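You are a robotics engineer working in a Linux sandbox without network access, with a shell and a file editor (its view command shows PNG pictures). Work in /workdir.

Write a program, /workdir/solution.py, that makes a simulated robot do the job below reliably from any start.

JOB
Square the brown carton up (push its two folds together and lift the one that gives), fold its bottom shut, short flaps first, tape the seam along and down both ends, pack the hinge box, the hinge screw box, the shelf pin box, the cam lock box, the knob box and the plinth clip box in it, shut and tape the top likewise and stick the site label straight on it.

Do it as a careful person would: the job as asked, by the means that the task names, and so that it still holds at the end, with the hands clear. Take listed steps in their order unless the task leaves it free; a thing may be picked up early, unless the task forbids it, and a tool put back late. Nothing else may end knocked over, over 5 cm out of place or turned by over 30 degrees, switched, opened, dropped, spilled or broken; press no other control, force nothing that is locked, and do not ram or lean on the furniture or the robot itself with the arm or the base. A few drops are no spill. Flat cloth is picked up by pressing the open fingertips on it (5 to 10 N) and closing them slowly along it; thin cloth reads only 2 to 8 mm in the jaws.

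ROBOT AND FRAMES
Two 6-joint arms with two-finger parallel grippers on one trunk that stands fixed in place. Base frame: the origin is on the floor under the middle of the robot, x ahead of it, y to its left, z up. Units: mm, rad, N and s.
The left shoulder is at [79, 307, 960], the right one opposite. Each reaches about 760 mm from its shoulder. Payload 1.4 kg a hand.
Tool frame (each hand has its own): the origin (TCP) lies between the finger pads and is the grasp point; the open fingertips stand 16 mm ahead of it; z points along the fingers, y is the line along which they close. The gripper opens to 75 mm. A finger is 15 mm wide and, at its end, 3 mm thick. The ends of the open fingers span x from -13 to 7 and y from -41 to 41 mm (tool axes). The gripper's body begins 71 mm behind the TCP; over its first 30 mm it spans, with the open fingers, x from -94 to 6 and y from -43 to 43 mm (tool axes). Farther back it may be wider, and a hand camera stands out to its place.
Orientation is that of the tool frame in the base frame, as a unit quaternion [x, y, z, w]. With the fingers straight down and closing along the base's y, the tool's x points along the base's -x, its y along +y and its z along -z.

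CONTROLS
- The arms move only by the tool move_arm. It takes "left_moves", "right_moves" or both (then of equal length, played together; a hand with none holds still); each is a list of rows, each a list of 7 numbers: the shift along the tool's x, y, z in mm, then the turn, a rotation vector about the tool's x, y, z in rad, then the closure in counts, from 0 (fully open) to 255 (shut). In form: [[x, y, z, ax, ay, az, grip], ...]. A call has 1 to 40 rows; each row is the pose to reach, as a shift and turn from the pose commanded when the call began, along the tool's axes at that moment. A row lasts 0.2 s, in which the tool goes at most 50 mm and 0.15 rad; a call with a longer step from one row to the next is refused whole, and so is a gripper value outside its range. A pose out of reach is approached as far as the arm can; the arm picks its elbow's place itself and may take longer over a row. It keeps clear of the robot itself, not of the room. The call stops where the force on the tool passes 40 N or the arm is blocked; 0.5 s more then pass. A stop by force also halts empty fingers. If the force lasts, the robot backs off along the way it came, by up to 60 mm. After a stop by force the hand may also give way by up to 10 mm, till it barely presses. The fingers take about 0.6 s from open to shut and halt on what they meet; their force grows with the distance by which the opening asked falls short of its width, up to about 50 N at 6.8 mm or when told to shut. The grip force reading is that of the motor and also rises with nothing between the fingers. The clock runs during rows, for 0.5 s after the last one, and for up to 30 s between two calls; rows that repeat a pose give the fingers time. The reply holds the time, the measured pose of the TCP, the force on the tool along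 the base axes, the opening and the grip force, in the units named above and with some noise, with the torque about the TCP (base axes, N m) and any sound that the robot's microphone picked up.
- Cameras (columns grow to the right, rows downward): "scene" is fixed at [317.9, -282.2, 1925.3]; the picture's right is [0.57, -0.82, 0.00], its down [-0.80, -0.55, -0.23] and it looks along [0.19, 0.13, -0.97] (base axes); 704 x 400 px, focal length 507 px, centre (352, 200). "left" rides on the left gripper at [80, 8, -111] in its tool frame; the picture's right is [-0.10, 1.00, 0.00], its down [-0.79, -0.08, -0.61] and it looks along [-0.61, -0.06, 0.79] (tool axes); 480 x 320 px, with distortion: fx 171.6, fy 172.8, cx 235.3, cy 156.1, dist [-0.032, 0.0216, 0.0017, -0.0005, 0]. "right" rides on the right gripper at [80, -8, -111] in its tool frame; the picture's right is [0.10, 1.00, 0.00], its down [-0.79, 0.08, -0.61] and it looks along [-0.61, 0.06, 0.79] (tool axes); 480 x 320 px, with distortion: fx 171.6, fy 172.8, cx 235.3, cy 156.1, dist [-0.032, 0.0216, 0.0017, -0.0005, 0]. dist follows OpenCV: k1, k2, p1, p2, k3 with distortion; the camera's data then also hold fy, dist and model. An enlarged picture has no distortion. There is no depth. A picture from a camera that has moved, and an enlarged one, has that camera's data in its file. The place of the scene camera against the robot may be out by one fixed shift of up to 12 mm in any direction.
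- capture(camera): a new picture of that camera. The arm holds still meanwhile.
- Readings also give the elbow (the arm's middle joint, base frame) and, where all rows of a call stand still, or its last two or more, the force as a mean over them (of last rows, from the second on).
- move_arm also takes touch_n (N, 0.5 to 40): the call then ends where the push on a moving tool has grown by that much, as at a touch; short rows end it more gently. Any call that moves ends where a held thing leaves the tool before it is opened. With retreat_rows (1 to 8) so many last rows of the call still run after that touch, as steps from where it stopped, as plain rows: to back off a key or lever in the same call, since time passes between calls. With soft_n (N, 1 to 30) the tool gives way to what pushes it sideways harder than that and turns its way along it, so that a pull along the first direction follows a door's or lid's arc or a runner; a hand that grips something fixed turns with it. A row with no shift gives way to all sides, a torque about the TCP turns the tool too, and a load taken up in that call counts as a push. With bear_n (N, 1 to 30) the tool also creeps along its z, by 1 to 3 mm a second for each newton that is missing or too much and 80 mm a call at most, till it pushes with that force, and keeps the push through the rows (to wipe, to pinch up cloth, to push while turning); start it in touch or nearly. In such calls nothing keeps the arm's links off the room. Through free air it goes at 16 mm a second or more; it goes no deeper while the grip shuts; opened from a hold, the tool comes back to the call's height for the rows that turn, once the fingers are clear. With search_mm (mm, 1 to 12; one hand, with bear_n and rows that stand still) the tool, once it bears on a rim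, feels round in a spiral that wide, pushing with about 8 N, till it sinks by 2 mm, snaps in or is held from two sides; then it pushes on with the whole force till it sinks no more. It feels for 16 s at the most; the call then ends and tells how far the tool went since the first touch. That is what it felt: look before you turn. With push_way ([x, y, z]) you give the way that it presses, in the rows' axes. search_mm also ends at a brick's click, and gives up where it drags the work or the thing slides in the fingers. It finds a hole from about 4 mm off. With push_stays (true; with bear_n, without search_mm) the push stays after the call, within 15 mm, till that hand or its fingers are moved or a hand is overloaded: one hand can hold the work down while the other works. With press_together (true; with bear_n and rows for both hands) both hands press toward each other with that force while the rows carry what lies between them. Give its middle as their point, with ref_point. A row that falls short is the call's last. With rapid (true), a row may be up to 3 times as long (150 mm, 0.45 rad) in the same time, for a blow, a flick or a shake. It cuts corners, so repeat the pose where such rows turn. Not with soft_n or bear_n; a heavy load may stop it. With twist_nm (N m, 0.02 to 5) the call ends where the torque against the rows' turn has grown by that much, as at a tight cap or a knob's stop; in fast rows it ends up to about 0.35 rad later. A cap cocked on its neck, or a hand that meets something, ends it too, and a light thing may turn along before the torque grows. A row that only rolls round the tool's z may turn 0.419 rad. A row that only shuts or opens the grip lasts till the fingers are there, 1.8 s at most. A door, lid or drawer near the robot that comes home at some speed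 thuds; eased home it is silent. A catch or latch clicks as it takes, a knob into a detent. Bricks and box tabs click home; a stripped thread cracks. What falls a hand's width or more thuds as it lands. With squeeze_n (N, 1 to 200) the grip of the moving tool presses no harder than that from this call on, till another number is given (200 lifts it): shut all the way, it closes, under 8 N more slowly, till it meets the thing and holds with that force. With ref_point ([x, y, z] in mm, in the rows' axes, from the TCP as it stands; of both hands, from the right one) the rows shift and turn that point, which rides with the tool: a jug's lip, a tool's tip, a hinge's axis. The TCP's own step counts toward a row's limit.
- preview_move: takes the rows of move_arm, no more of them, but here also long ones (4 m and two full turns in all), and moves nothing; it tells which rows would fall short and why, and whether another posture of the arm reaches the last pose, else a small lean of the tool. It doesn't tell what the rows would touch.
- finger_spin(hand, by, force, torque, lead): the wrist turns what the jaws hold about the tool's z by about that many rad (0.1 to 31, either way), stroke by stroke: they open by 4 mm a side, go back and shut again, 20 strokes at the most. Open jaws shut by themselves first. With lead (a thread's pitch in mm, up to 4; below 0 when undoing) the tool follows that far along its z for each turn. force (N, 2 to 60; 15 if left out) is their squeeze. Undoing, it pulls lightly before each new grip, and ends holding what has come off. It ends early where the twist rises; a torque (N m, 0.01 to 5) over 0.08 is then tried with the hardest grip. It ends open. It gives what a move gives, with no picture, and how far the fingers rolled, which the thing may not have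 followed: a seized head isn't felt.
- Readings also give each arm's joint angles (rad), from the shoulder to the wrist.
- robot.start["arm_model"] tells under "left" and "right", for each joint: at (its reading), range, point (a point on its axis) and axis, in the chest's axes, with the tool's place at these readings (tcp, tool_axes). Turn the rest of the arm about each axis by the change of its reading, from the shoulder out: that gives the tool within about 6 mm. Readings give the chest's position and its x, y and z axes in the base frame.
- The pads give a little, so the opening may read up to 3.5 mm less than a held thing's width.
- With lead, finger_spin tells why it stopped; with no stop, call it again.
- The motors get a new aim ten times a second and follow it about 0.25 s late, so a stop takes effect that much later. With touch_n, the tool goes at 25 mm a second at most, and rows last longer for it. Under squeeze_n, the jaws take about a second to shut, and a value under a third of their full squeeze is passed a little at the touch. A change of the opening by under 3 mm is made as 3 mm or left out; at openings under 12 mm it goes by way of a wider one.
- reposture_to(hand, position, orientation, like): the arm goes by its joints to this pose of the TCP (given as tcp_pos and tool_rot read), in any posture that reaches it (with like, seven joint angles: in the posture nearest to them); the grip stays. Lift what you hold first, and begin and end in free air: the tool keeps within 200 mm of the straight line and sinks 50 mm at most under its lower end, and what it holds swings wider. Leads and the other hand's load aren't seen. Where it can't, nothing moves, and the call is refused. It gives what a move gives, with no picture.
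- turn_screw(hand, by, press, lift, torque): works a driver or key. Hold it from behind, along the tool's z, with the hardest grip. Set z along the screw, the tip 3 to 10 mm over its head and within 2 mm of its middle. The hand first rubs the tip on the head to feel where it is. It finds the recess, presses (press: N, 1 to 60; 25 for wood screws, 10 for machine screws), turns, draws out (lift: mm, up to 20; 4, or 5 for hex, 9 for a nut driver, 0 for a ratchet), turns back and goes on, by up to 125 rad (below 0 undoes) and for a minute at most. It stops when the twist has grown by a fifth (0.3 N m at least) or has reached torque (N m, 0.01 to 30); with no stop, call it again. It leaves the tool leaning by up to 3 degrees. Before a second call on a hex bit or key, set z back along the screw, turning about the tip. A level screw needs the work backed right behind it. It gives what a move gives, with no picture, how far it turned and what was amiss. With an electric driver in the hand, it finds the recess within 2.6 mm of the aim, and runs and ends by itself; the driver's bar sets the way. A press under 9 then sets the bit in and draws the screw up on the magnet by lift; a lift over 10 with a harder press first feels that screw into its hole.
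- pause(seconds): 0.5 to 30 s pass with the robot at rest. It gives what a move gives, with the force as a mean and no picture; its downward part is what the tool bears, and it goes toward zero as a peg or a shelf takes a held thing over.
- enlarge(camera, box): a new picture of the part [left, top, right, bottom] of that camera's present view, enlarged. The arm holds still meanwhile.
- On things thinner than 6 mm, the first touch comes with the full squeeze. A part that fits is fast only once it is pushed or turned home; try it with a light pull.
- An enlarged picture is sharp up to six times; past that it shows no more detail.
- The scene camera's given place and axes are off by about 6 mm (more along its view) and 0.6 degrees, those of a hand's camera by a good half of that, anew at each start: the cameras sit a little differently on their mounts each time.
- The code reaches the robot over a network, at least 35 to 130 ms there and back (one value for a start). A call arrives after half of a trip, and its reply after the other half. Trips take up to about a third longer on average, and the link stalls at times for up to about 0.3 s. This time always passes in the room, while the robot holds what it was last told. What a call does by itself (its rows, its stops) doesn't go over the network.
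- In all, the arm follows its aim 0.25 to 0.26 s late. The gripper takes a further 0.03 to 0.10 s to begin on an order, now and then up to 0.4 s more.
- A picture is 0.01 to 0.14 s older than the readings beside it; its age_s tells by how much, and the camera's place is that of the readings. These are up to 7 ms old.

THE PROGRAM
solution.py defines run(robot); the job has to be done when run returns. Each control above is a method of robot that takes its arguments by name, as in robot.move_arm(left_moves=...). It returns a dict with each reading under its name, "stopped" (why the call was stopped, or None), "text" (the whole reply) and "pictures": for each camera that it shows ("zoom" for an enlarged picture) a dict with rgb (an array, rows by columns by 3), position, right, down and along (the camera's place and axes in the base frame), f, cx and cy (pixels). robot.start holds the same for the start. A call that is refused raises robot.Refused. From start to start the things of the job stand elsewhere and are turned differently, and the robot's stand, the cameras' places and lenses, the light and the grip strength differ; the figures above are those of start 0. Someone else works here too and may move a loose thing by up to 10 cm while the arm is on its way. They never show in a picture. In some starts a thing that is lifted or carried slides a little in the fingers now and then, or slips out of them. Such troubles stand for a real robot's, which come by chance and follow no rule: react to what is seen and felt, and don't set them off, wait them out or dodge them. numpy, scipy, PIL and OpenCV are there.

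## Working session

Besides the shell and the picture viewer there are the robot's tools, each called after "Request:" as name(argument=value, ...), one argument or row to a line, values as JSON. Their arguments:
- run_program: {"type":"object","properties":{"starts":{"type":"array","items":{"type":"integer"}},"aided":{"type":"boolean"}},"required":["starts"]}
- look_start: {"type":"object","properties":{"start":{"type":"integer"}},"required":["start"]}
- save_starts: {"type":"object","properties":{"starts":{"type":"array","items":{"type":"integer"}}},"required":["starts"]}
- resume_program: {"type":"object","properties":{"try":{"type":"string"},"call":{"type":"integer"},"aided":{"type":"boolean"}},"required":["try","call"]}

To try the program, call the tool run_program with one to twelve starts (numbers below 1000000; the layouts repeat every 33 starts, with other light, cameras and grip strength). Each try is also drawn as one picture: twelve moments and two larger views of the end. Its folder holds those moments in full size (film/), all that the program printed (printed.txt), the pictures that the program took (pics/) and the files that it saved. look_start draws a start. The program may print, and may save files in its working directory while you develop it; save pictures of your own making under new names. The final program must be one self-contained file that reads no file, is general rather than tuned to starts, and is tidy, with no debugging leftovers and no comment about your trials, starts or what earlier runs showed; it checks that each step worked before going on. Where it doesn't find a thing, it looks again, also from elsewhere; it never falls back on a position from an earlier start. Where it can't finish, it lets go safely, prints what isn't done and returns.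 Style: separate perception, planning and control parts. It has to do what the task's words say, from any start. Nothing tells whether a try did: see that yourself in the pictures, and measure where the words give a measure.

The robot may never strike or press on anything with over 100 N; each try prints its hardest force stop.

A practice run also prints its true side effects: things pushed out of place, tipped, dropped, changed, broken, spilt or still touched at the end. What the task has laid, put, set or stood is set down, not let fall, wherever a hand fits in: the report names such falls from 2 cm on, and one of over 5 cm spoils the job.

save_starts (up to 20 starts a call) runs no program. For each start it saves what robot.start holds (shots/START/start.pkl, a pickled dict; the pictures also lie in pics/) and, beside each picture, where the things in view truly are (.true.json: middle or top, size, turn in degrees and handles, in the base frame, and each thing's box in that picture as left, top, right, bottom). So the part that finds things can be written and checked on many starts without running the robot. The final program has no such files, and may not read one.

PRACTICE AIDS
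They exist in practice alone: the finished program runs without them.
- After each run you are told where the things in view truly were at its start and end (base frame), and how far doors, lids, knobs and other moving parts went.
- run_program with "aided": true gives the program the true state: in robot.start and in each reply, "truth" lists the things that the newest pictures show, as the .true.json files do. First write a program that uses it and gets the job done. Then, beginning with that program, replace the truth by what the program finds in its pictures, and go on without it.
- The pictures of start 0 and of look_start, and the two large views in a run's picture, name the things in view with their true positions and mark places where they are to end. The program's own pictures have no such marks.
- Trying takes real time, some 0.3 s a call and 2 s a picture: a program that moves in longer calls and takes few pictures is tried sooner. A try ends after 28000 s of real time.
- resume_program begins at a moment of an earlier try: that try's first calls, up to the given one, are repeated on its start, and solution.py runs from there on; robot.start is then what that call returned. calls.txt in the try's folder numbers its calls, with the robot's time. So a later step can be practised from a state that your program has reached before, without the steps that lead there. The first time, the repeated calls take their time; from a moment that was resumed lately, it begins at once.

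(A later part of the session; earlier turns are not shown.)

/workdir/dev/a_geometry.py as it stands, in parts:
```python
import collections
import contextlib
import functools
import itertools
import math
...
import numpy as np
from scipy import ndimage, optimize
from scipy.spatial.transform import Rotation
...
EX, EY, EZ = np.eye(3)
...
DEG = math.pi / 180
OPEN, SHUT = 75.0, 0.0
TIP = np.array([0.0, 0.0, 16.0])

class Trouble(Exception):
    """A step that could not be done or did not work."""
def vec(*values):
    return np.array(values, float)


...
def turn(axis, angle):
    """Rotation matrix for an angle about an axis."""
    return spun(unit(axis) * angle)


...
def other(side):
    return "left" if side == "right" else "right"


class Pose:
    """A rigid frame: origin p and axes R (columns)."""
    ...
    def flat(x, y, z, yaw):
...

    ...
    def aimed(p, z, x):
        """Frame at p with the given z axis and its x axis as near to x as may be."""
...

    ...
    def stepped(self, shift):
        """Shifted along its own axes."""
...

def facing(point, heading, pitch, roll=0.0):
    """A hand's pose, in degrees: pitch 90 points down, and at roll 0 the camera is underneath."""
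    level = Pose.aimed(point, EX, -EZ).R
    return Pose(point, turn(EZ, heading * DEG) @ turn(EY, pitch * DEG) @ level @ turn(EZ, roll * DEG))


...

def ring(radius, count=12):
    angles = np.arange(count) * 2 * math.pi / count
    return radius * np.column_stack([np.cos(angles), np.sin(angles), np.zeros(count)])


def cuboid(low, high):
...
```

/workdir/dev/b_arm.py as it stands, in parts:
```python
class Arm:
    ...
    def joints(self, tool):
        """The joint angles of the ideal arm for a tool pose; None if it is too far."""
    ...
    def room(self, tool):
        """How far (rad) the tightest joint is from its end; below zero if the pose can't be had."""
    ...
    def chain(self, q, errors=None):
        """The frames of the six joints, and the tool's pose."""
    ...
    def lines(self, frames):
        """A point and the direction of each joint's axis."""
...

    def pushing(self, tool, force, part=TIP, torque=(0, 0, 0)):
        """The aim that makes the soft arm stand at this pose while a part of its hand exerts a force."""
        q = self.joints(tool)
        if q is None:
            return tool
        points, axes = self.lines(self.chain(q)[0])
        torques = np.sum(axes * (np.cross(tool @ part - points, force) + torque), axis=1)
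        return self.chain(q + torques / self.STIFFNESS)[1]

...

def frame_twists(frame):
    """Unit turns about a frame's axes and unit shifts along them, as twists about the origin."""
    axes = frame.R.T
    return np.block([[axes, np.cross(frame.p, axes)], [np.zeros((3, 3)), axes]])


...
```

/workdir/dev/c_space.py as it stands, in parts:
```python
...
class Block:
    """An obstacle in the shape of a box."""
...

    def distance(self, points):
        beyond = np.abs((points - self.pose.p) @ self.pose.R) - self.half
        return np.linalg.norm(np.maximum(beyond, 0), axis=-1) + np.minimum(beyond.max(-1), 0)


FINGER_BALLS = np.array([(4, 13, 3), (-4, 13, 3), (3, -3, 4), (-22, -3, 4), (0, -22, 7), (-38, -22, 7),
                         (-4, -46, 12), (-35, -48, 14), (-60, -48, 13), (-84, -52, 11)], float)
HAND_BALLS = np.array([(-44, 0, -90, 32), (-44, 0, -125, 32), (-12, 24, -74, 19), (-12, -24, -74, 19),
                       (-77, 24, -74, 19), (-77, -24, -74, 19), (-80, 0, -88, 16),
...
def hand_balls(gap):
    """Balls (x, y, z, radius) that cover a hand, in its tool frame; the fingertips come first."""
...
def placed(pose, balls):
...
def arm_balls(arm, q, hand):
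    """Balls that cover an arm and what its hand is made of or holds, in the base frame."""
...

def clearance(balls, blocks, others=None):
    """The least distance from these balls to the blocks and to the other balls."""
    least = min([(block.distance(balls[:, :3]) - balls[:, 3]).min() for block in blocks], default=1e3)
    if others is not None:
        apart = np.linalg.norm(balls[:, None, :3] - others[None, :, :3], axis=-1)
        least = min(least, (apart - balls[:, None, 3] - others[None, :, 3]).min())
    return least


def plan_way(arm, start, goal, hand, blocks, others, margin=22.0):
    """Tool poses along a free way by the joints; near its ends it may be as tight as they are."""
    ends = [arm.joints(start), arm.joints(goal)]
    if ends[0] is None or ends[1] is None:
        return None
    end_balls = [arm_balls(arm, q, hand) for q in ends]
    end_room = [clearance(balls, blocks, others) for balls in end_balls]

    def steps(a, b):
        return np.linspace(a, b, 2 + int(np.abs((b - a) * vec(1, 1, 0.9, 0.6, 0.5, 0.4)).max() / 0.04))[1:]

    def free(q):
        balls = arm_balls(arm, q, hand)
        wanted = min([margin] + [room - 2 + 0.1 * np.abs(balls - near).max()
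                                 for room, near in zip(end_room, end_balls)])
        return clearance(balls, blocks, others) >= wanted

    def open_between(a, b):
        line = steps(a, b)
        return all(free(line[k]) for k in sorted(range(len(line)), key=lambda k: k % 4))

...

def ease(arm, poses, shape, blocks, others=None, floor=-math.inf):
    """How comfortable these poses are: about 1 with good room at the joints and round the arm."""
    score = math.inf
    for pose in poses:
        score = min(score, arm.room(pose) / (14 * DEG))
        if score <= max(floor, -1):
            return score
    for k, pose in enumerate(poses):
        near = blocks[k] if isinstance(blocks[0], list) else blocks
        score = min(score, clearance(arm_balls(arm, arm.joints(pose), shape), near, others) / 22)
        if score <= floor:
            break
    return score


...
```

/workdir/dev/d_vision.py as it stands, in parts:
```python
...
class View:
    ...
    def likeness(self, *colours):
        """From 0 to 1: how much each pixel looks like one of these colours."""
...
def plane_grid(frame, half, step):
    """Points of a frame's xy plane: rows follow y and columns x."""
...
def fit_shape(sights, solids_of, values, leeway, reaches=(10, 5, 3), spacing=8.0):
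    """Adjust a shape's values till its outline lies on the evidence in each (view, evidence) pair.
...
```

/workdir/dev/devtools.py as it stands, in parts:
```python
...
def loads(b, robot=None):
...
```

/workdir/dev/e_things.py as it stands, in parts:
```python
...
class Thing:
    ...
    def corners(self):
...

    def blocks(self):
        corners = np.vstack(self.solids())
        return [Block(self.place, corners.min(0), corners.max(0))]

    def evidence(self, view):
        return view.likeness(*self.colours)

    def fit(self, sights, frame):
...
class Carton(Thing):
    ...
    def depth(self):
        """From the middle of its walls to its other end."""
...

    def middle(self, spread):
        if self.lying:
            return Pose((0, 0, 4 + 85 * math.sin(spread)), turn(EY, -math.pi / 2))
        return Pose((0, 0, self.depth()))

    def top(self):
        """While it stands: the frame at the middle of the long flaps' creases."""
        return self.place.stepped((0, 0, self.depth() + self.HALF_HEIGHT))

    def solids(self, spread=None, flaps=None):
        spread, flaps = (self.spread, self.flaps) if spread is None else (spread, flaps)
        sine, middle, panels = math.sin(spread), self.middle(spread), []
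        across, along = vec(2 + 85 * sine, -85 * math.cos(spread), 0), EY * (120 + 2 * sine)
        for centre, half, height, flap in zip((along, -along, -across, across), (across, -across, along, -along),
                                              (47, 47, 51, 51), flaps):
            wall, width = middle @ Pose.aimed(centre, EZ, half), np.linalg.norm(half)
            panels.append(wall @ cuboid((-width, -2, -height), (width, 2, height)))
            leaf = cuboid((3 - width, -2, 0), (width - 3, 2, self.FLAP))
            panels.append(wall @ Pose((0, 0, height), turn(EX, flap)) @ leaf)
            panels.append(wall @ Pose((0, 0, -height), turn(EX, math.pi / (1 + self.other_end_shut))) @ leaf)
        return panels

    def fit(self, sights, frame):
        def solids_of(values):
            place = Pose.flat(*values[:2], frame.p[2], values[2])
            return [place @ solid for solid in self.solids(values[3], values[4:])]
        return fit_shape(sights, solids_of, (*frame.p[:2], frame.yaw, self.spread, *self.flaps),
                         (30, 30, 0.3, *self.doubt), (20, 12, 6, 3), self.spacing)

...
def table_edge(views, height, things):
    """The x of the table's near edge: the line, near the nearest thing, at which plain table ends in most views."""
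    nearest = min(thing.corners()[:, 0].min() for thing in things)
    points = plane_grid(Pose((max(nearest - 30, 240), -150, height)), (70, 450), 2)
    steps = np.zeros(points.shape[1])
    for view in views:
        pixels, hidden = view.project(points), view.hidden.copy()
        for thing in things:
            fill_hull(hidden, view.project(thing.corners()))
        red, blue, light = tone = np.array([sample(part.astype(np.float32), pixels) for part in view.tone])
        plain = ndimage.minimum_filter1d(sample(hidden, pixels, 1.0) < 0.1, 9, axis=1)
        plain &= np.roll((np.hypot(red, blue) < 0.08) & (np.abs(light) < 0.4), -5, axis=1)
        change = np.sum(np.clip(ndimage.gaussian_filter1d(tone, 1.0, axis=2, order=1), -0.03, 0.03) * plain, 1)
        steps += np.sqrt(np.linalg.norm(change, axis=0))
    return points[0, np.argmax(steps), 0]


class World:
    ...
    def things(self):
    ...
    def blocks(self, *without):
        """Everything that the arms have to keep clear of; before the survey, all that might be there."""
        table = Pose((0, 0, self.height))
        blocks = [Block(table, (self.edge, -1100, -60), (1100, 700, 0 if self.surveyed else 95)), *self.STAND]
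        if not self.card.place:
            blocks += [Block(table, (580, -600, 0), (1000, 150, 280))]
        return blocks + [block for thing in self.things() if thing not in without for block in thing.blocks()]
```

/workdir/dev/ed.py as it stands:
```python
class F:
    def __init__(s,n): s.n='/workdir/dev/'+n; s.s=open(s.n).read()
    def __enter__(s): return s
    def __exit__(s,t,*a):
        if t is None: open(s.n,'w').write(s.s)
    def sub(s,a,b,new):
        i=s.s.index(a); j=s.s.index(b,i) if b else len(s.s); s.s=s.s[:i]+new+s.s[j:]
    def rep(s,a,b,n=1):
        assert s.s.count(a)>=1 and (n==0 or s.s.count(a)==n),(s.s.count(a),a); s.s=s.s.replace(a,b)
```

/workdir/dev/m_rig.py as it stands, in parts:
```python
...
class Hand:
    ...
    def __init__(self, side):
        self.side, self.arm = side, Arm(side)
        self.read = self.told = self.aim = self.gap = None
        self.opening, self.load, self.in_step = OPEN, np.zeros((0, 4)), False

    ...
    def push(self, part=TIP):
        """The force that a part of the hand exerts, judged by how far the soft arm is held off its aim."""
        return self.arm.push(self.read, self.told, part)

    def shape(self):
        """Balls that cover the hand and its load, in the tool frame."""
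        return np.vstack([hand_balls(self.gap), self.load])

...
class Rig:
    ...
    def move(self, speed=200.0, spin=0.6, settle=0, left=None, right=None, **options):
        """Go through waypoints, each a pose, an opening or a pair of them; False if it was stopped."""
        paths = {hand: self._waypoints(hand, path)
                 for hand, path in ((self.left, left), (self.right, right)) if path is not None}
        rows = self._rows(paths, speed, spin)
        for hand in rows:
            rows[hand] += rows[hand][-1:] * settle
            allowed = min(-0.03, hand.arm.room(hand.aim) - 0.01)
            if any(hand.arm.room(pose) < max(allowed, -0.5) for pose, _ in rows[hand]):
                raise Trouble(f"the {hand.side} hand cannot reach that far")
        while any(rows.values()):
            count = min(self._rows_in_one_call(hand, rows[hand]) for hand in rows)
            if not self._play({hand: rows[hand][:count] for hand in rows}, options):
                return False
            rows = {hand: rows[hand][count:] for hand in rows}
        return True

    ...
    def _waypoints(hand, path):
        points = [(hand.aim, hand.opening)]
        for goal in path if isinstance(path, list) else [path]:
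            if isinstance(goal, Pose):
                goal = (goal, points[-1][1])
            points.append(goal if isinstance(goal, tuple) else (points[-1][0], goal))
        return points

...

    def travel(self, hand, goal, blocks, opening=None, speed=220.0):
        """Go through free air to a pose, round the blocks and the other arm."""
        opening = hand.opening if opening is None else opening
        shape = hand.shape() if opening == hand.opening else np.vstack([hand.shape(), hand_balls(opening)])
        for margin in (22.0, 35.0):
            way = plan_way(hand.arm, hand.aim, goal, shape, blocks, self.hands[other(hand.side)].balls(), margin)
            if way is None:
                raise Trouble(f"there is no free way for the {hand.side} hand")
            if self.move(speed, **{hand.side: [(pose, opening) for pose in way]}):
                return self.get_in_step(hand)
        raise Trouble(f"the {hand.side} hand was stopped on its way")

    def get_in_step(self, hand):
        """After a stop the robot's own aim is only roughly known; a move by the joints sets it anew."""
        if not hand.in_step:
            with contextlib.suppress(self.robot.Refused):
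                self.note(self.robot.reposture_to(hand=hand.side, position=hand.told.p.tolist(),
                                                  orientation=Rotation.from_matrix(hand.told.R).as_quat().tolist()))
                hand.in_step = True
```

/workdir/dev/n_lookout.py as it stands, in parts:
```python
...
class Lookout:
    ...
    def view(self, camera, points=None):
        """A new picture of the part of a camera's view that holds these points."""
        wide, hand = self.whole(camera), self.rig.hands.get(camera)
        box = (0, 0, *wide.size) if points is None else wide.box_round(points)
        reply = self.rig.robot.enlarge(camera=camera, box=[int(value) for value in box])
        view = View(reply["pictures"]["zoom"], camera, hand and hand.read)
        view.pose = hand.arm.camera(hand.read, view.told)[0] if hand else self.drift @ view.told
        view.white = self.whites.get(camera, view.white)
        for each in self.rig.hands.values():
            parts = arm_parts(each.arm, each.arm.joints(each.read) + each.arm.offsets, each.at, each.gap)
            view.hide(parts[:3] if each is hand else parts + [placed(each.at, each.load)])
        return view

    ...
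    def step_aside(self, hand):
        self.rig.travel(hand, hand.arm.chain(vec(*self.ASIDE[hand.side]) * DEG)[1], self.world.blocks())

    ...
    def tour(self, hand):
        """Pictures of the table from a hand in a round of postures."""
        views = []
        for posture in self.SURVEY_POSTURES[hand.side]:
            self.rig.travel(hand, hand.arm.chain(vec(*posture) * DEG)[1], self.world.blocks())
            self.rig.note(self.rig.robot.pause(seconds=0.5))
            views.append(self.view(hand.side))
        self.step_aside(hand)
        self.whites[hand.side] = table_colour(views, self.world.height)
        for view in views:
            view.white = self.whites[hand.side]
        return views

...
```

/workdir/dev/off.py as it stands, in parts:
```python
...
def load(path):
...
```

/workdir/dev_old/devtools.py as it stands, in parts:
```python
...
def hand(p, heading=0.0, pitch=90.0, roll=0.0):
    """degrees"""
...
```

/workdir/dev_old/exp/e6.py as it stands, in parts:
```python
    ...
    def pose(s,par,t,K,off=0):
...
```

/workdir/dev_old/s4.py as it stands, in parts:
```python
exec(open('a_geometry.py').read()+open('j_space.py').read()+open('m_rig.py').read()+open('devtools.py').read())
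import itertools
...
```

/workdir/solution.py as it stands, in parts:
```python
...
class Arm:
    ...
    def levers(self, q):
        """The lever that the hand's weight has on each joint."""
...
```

View /tmp/m.png

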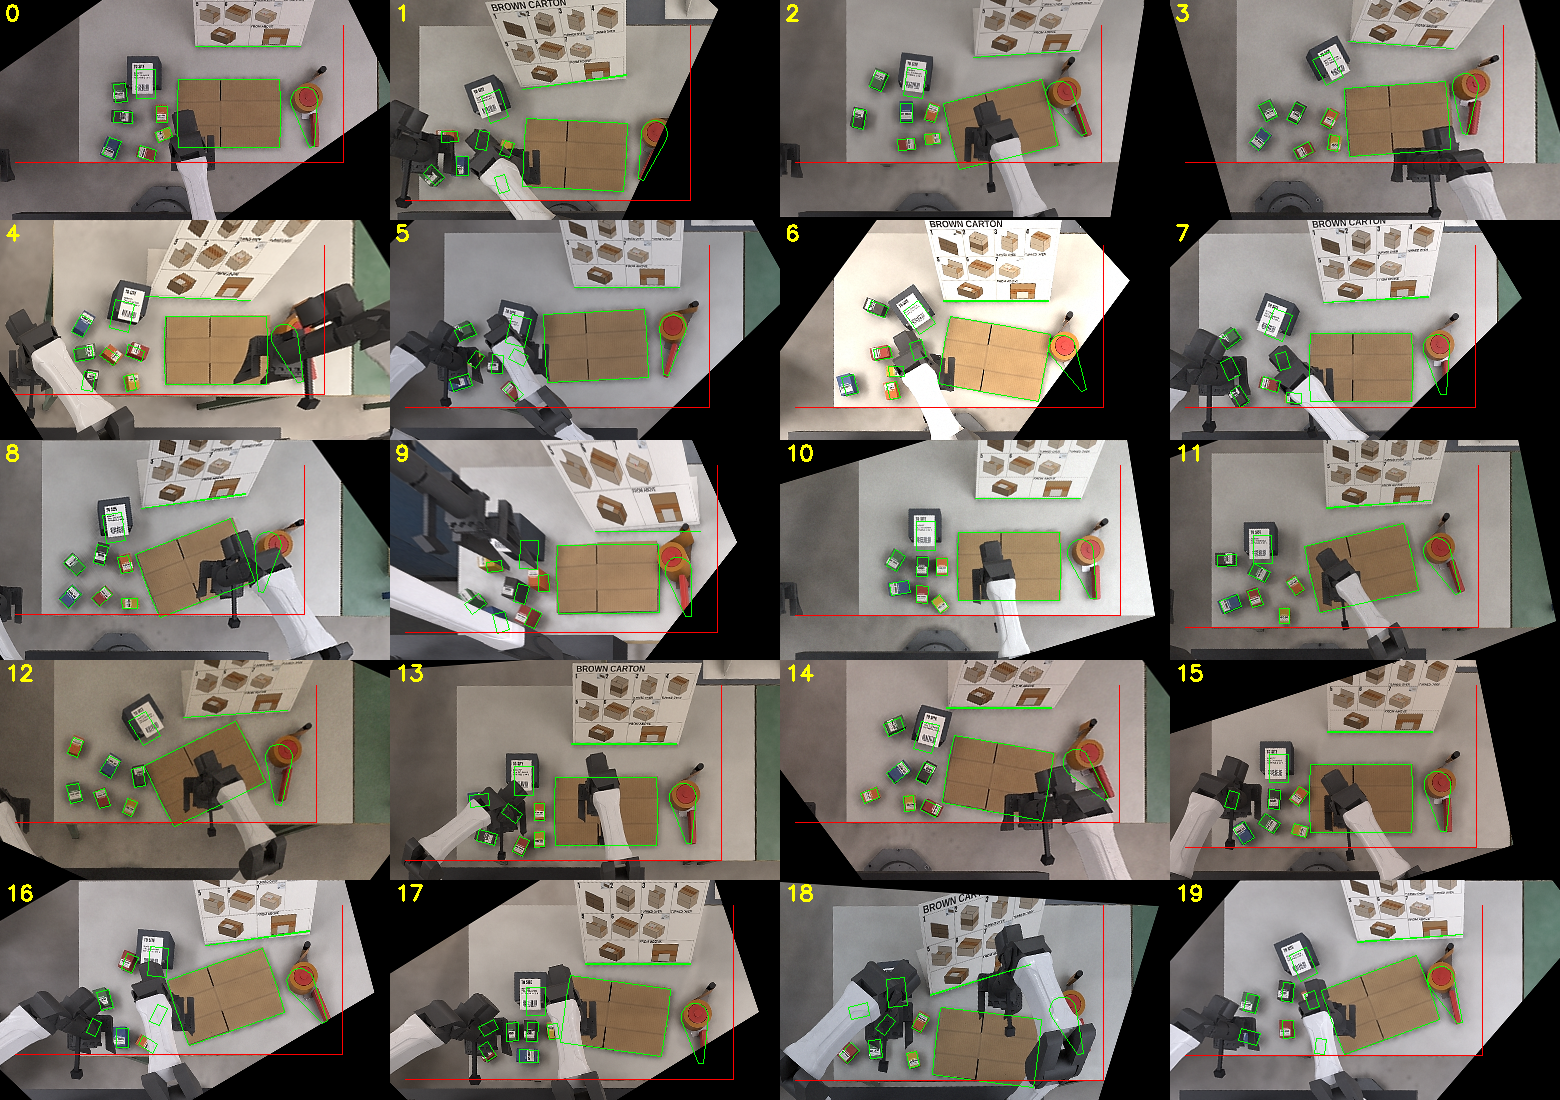

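```bash
cd /workdir/dev
python3 - <<'E'
from ed import F
with F('a_geometry.py') as f:
    f.rep("import contextlib\n","import contextlib\nimport copy\n")
    f.rep("TIP = np.array([0.0, 0.0, 16.0])","TIP, TIP_CORNER, NO_FORCE = np.array([(0, 0, 16), (7, 0, 16), (0, 0, 0)], float)")
    f.sub("def facing(","def ring(",'''def facing(point, heading, pitch, roll=0.0, lean=0.0, part=(0, 0, 0)):
    """The pose that brings a part of a hand to a point; the angles are in degrees.

    At pitch 90 the fingers point down, at roll 0 the camera is underneath, and the lean is a last
    turn about the x axis.
    """
    level = Pose.aimed(point, EX, -EZ).R @ turn(EZ, roll * DEG)
    axes = turn(EX, lean * DEG) @ turn(EZ, heading * DEG) @ turn(EY, pitch * DEG) @ level
    return Pose(point, axes).stepped(np.negative(part))


''')
with F('b_arm.py') as f:
    f.s='''

# A waypoint of a hand: its pose, its opening, and the force that a part of it exerts there.
Step = collections.namedtuple("Step", "pose opening force part", defaults=(None, NO_FORCE, TIP))

# What a hand carries, in its tool frame: balls that cover it, its weight and its centre of mass.
Load = collections.namedtuple("Load", "balls weight balance", defaults=(np.zeros((0, 4)), 0.0, TIP))
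'''+f.s
    f.sub("    def pushing(","def frame_twists",'''    def levers(self, tool, part):
        """The torque on each joint for a unit force of a part of the hand along each axis."""
        points, axes = self.lines(self.chain(self.joints(tool))[0])
        return np.cross(axes, tool @ part - points)

    def aim(self, step, load):
        """The pose to aim at so that the soft arm, with its load, stands at the step and exerts its force."""
        q = self.joints(step.pose)
        if q is None or not (load.weight or np.any(step.force)):
            return step.pose
        torques = self.levers(step.pose, step.part) @ step.force + self.levers(step.pose, load.balance)[:, 2] * load.weight
        return self.chain(q + torques / self.STIFFNESS)[1]

    def push(self, tool, aim, part, load):
        """The force that a part of the hand exerts when the arm is held off its aim like this."""
        torques = (self.joints(aim) - self.joints(tool)) * self.STIFFNESS - self.levers(tool, load.balance)[:, 2] * load.weight
        trust = vec(1, 1, 1, 4, 4, 4)
        return np.linalg.lstsq(self.levers(tool, part) * trust[:, None], torques * trust, rcond=None)[0]


''')
with F('c_space.py') as f:
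    f.sub("\n    def distance(self","\n\nFINGER_BALLS",'')
    f.sub("def clearance(","    ends = [arm.joints(start)",'''def balls_at(points, radius):
    return np.column_stack([points, np.full(len(points), radius)])


class Obstacles:
    """Blocks and balls to keep clear of."""

    def __init__(self, blocks, balls=None):
        self.axes = np.array([block.pose.R for block in blocks])
        self.shifts = np.array([[block.pose.p @ block.pose.R] for block in blocks])
        self.halves, self.balls = np.array([[block.half] for block in blocks]), balls

    def gaps(self, balls):
        """The distance of each ball from the nearest obstacle."""
        beyond = np.abs(balls[:, :3] @ self.axes - self.shifts) - self.halves
        gaps = (np.linalg.norm(np.maximum(beyond, 0), axis=-1) + np.minimum(beyond.max(-1), 0)).min(0)
        if self.balls is not None:
            gaps = np.minimum(gaps, (spatial.distance.cdist(balls[:, :3], self.balls[:, :3]) - self.balls[:, 3]).min(1))
        return gaps - balls[:, 3]


def plan_way(arm, start, goal, hand, obstacles, margin):
    """Tool poses along a free way by the joints; near its ends it may be as tight as they are."""
''')
    f.sub("    end_room = [","    def steps(",'''    end_gaps = [obstacles.gaps(balls) for balls in end_balls]

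''')
    f.sub("        wanted = min([margin]","    def open_between",'''        wanted = min([margin] + [gaps.min() - 2 + 0.1 * np.abs(balls - near).max() for gaps, near in zip(end_gaps, end_balls)])
        return obstacles.gaps(balls).min() >= wanted

''')
    f.sub("def ease(",None,'''def ease(arm, steps, obstacles, load=Load()):
    """How comfortable these steps are: 1 with good room at the joints and round the arm, 0 with none."""
    score = 1.0
    for step in steps:
        score = min(score, arm.room(step.pose) / (12 * DEG))
        if score < 0:
            return score - 1
    for step in steps:
        balls = arm_balls(arm, arm.joints(step.pose), np.vstack([hand_balls(step.opening), load.balls]))
        wanted = np.clip(0.6 * balls[:, 3], 6, 25)
        score = min(score, (obstacles.gaps(balls) / wanted).min(), arm.room(arm.aim(step, load)) / (6 * DEG))
        if score < -1:
            return -1.0
    return score


def choose(options, ease_of, cost):
    """The option that is easiest, less its cost; and its ease."""
    best, best_value, best_ease = None, -math.inf, -math.inf
    for option in sorted(options, key=cost):
        if 1 - cost(option) <= best_value:
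            break
        found = ease_of(option)
        if found - cost(option) > best_value:
            best, best_value, best_ease = option, found - cost(option), found
    return best, best_ease
''')
with F('a_geometry.py') as f: f.rep("ndimage, optimize","ndimage, spatial")
with F('e_things.py') as f:
    f.rep('''    def evidence(self, view):
        return view.likeness(*self.colours)
''','''    def supposed(self, **changes):
        """A copy of it as it would be after these changes."""
        twin = copy.copy(self)
        vars(twin).update(changes)
        return twin

    def evidence(self, view):
        return view.likeness(*self.colours)
''')
    f.sub("    def middle(self, spread):","    def top(self)",'''    def middle(self):
        """Its own frame, in that of its place."""
        if self.lying:
            return Pose((0, 0, 4 + 85 * math.sin(self.spread)), turn(EY, -math.pi / 2))
        return Pose((0, 0, self.depth()))

    def base(self):
        """While it lies: the frame under the middle of the wall that rests on the table."""
        return self.place.stepped((0, 85 * math.cos(self.spread), 0))

''')
    f.sub("    def solids(self, spread=None","        return fit_shape(sights, solids_of, (*frame.p[:2], frame.yaw, self.spread",'''    def panels(self):
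        """Each wall with its two flaps: their frames in that of its place, and two corners of each."""
        sine = math.sin(self.spread)
        across, along = vec(2 + 84 * sine, -85 * math.cos(self.spread), 0), EY * (120 + sine)
        for centre, half, height, flap in zip((along, -along, -across, across), (across, -across, along, -along),
                                              (47, 47, 51, 51), self.flaps):
            wall, width = self.middle() @ Pose.aimed(centre, EZ, half), np.linalg.norm(half)
            leaf = (3 - width, -2, 0), (width - 3, 2, self.FLAP)
            yield wall, (-width, -2, -height), (width, 2, height)
            yield wall @ Pose((0, 0, height), turn(EX, flap)), *leaf
            yield wall @ Pose((0, 0, -height), turn(EX, math.pi / (1 + self.other_end_shut))), *leaf

    def solids(self):
        return [frame @ cuboid(low, high) for frame, low, high in self.panels()]

    def blocks(self):
        return [Block(self.place @ frame, low, high) for frame, low, high in self.panels()]

    def balls(self):
        """Small balls all over its board, in the base frame."""
        grids = [self.place @ frame @ list(itertools.product(np.linspace(low[0], high[0], 7), [0], np.linspace(low[2], high[2], 3)))
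                 for frame, low, high in self.panels()]
        return balls_at(np.vstack(grids), 3.0)

    def fit(self, sights, frame):
        def solids_of(values):
            place = Pose.flat(*values[:2], frame.p[2], values[2])
            return [place @ solid for solid in self.supposed(spread=values[3], flaps=values[4:]).solids()]
''')
    f.rep('''    def blocks(self):
        return [Block(self.place, (-158''','''    def load(self, frame):
        """The gun as the load of a hand in whose tool frame it has this frame."""
        balls = [balls_at(ring(26, 6) + self.ROLL, 33), balls_at([self.ROLLER + EZ * z for z in (-16, 0, 16)], 14),
                 [(100, -35, -8, 20)], balls_at([(x, self.HANDLE_Y, 0) for x in range(-50, -150, -30)], 18)]
        return Load(placed(frame, np.vstack(balls)), self.WEIGHT, frame @ self.BALANCE)

    def blocks(self):
        return [Block(self.place, (-158''')
    f.rep("    nearest = min(thing.corners()[:, 0].min() for thing in things)\n    points = plane_grid(Pose((max(nearest - 30, 240), -150, height)), (70, 450), 2)",
          "    nearest = min(thing.corners()[:, 0].min() + 35 * isinstance(thing, Carton) for thing in things)\n    points = plane_grid(Pose((nearest - 45, -150, height)), (55, 450), 2)")
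    f.rep("thing not in without for","thing.name not in names for")
    f.rep("        table = Pose((0, 0, self.height))\n","        table, names = Pose((0, 0, self.height)), [thing.name for thing in without]\n")
    f.rep("Block(table, (self.edge, -1100","Block(table, (170, -1100")
with F('m_rig.py') as f:
    f.rep("OPEN, np.zeros((0, 4)), False","OPEN, Load(), False")
    f.rep("self.arm.push(self.read, self.told, part)","self.arm.push(self.read, self.told, part, self.load)")
    f.rep("hand_balls(self.gap), self.load])","hand_balls(self.gap), self.load.balls])")
    f.rep("each a pose, an opening or a pair of them","each a step, a pose or an opening")
    f.sub("            if isinstance(goal, Pose):","        return points",'''            aim, opening = points[-1]
            if isinstance(goal, (Pose, Step)):
                step = Step(goal) if isinstance(goal, Pose) else goal
                aim, goal = hand.arm.aim(step, hand.load), step.opening
            points.append((aim, opening if goal is None else goal))
''')
    f.sub("    def travel(","    def get_in_step",'''    def travel(self, hand, step, blocks, speed=220.0):
        """Go through free air to a step, round the blocks and the other arm."""
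        opening = hand.opening if step.opening is None else step.opening
        shape = hand.shape() if opening == hand.opening else np.vstack([hand.shape(), hand_balls(opening)])
        obstacles = Obstacles(blocks, self.hands[other(hand.side)].balls())
        for margin in (22.0, 35.0):
            way = plan_way(hand.arm, hand.at, step.pose, shape, obstacles, margin)
            if way is None:
                raise Trouble(f"there is no free way for the {hand.side} hand")
            if self.move(speed, **{hand.side: [Step(pose, opening) for pose in way]}):
                return self.get_in_step(hand)
        raise Trouble(f"the {hand.side} hand was stopped on its way")

''')
with F('n_lookout.py') as f:
    f.rep("placed(each.at, each.load)]","placed(each.at, each.load.balls)]")
    f.rep("hand.arm.chain(vec(*self.ASIDE[hand.side]) * DEG)[1],","Step(hand.arm.chain(vec(*self.ASIDE[hand.side]) * DEG)[1]),")
    f.rep("hand.arm.chain(vec(*posture) * DEG)[1],","Step(hand.arm.chain(vec(*posture) * DEG)[1]),")
E
python3 -c "
from off import *
for s in (0,4,6,7,9,11,18):
    job,V,T=loads(open(f'/tmp/cal{s}.pkl','rb').read()); print(s,round(table_edge(V,job.world.height,job.world.things())),end=' | ')"
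cat ../dev_old/s8.py; grep -v '^   !!' ../runs/049_start7/log.txt | cut -c1-200 | tail -22; grep truth ../runs/028_start7/log.txt | cut -c1-100
```

```text
0 351 | 4 300 | 6 252 | 7 248 | 9 200 | 11 239 | 18 201 | exec(open('off.py').read())
import itertools
B=[Block(Pose((550,-100,690)),(700,1400,100)),Block(Pose((0,0,850)),(330,800,100))]+[Block(Pose((60,y,930)),(110,110,120)) for y in (300,-300)]
H=hand_balls(75)
def options(side):
    sg=1 if side=='left' else -1; out=[]
    for da,p,r in itertools.product(range(-20,71,10),range(20,61,10),(45,60,75,90,105,120,-45,-60,-75,-90,-105,-120)):
        R=hand((0,0,0),-sg*(90-da),p,r).R; n=R.T@(-sg*EY); f=-np.sign(R[2,1]); c=vec(7*np.sign(n[0]),37.5*f,16)
        if -f*n[1]<.1 or n[2]<.35 or not -28*DEG<math.atan2(n[0],n[2])<55*DEG: continue
        b=placed(Pose(-R@c,R),H); own=np.r_[np.sign(H[:20,1])==f,np.zeros(len(H)-20,bool)]&(H[:,2]>-10)
        cl=np.maximum(sg*b[:,1],b[:,2]-37)-b[:,3]
        if cl[~own].min()>7: out.append((da,p,r))
    return out
OPT={s:options(s) for s in SIDES}; print({s:len(o) for s,o in OPT.items()})
def hold(side,K,x,z,o):
    sg=1 if side=='left' else -1; da,p,r=o
    R=K.R@hand((0,0,0),-sg*(90-da),p,r).R
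    f=-np.sign(R[2,1]); c=vec(0,37.5*f,16)
    return Pose(K@(x,124*sg,z)-R@c,R)
for c in ((400,-200),(400,-270),(460,-230),(460,-280)):
    for yaw in (28,20,10):
        K=Pose.flat(*c,740,yaw*DEG); K1=Pose.flat(*c,740,-8*DEG); out=[]
        for side in SIDES:
            o,e=choose(side,OPT[side],lambda o:[hold(side,k,x,z,o) for k,x,z in ((K,-65,155),(K,0,235),(K1,-50,235),(K1,75,150))],H,B,None,lambda o:abs(o[0])*.005)
            out.append(f'{side} {o} {e:.1f}')
        print(c,yaw,*out)
plan slide (80, 0) 1.00
[169 t254] slid | l 379,152,998 lag -1,2,-2 rot 0,0,0 push 0,0,1 g74.9 | r 420,-217,946 lag 3,14,20 rot 3,-2,0 push 1,-2,-9 g74.5
    truth: carton [329.0, -228.0, 876.0] yaw -79.0 tilt 90, bbf 90.3, bw 92.3, fbf 90.3, ftf 1, lbf 90.8, lw 87.7, rbf 93.6, rw 87.7
   K [ 417.1 -218.9  927. ] 10.97 True
== checkpoint taped call 175
plan left (20, 30, 90) 0.93
plan right (30, 50, 90) 0.24
[178 t267] sq | l 337,-114,941 lag 4,20,-27 rot 6,2,3 push 2,-5,0 g74.9 | r 388,-334,933 lag 10,-21,-12 rot -6,-4,1 push -1,5,1 g74.9
    truth: carton [331.0, -236.0, 877.0] yaw -78.0 tilt 90, bbf 90.3, bw 92.3, fbf 90.3, lbf 90.7, lw 87.8, rbf 93.6, rw 87.7
[180 t270] up | l 416,-99,1009 lag 5,21,-28 rot 5,3,3 push 1,-5,1 g74.9 | r 466,-319,1003 lag 8,-24,-13 rot -6,-4,0 push -2,6,1 g74.9
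    truth: carton [399.0, -224.0, 970.0] yaw -78.0 tilt 137, bbf 90.3, fbf 90.3, lbf 90.6, lw 87.8, rbf 92.9, rtf 0.1, rw 87.7
[182 t271] hang | l 363,-109,1018 lag 6,20,-29 rot 6,2,3 push 0,-4,2 g74.9 | r 414,-331,1012 lag 10,-23,-15 rot -6,-4,0 push -1,6,1 g74.9
    truth: carton [347.0, -234.0, 985.0] yaw -78.0 tilt 147, bbf 90.3, fbf 90.3, lbf 90.5, lw 87.8, rbf 92.8, rtf 0.1, rw 87.7
[184 t274] 70 | l 420,-99,976 lag 1,19,-28 rot 5,3,4 push 2,-6,0 g74.9 | r 475,-317,977 lag 7,-24,-8 rot -5,-4,-1 push -1,6,0 g74.9
    truth: carton [408.0, -222.0, 954.0] yaw -76.0 tilt 161, fbf 90.3, lbf 90.5, ltf 0.2, lw 87.8, rbf 92.4, rtf 0.1, rw 87.7
[186 t276] 90 | l 480,-88,931 lag 3,18,-18 rot 4,2,3 push 3,-6,-1 g74.9 | r 538,-304,928 lag 9,-24,-7 rot -5,-4,0 push -1,5,0 g74.9
    truth: carton [475.0, -210.0, 918.0] yaw -75.0 tilt 179, fbf 90.3, ftf 1, lbf 90.4, ltf 0.2, lw 87.8, rbf 92, rtf 0.1, rw 87.7
    truth: bbf 0.1, btf 0, bw 95.5, fbf 0.4, lbf -0, lw 84.5, rbf -0, rtf 0.1, rw 84.5
    truth: carton [431.0, -178.0, 815.0] yaw -93.0 tilt 34, bbf -1, bw 95.7, fbf 0.4, lbf -0, lw 84.
    truth: carton [430.0, -183.0, 818.0] yaw -90.0 tilt 33, bbf -3.6, bw 97.7, fbf 0.4, lbf -0, lw 8
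    truth: carton [258.0, -194.0, 892.0] yaw -87.0 tilt 71, bbf -1.5, bw 97.7, fbf 0.4, lbf -0, lw 8
    truth: carton [259.0, -193.0, 875.0] yaw -87.0 tilt 71, bbf -1.6, bw 97.7, fbf 0.4, lbf -0, lw 8
    truth: carton [304.0, -191.0, 896.0] yaw -86.0 tilt 97, bbf -0.3, bw 98.6, fbf 0.3, lbf -0, lw 8
    truth: carton [310.0, -193.0, 876.0] yaw -86.0 tilt 90, bbf -0.4, bw 98.6, fbf 0.3, lbf -0, lw 8
    truth: carton [310.0, -193.0, 876.0] yaw -86.0 tilt 90, fbf 0.3, lbf -0, ltf 0.2, lw 81.4, rbf -
```

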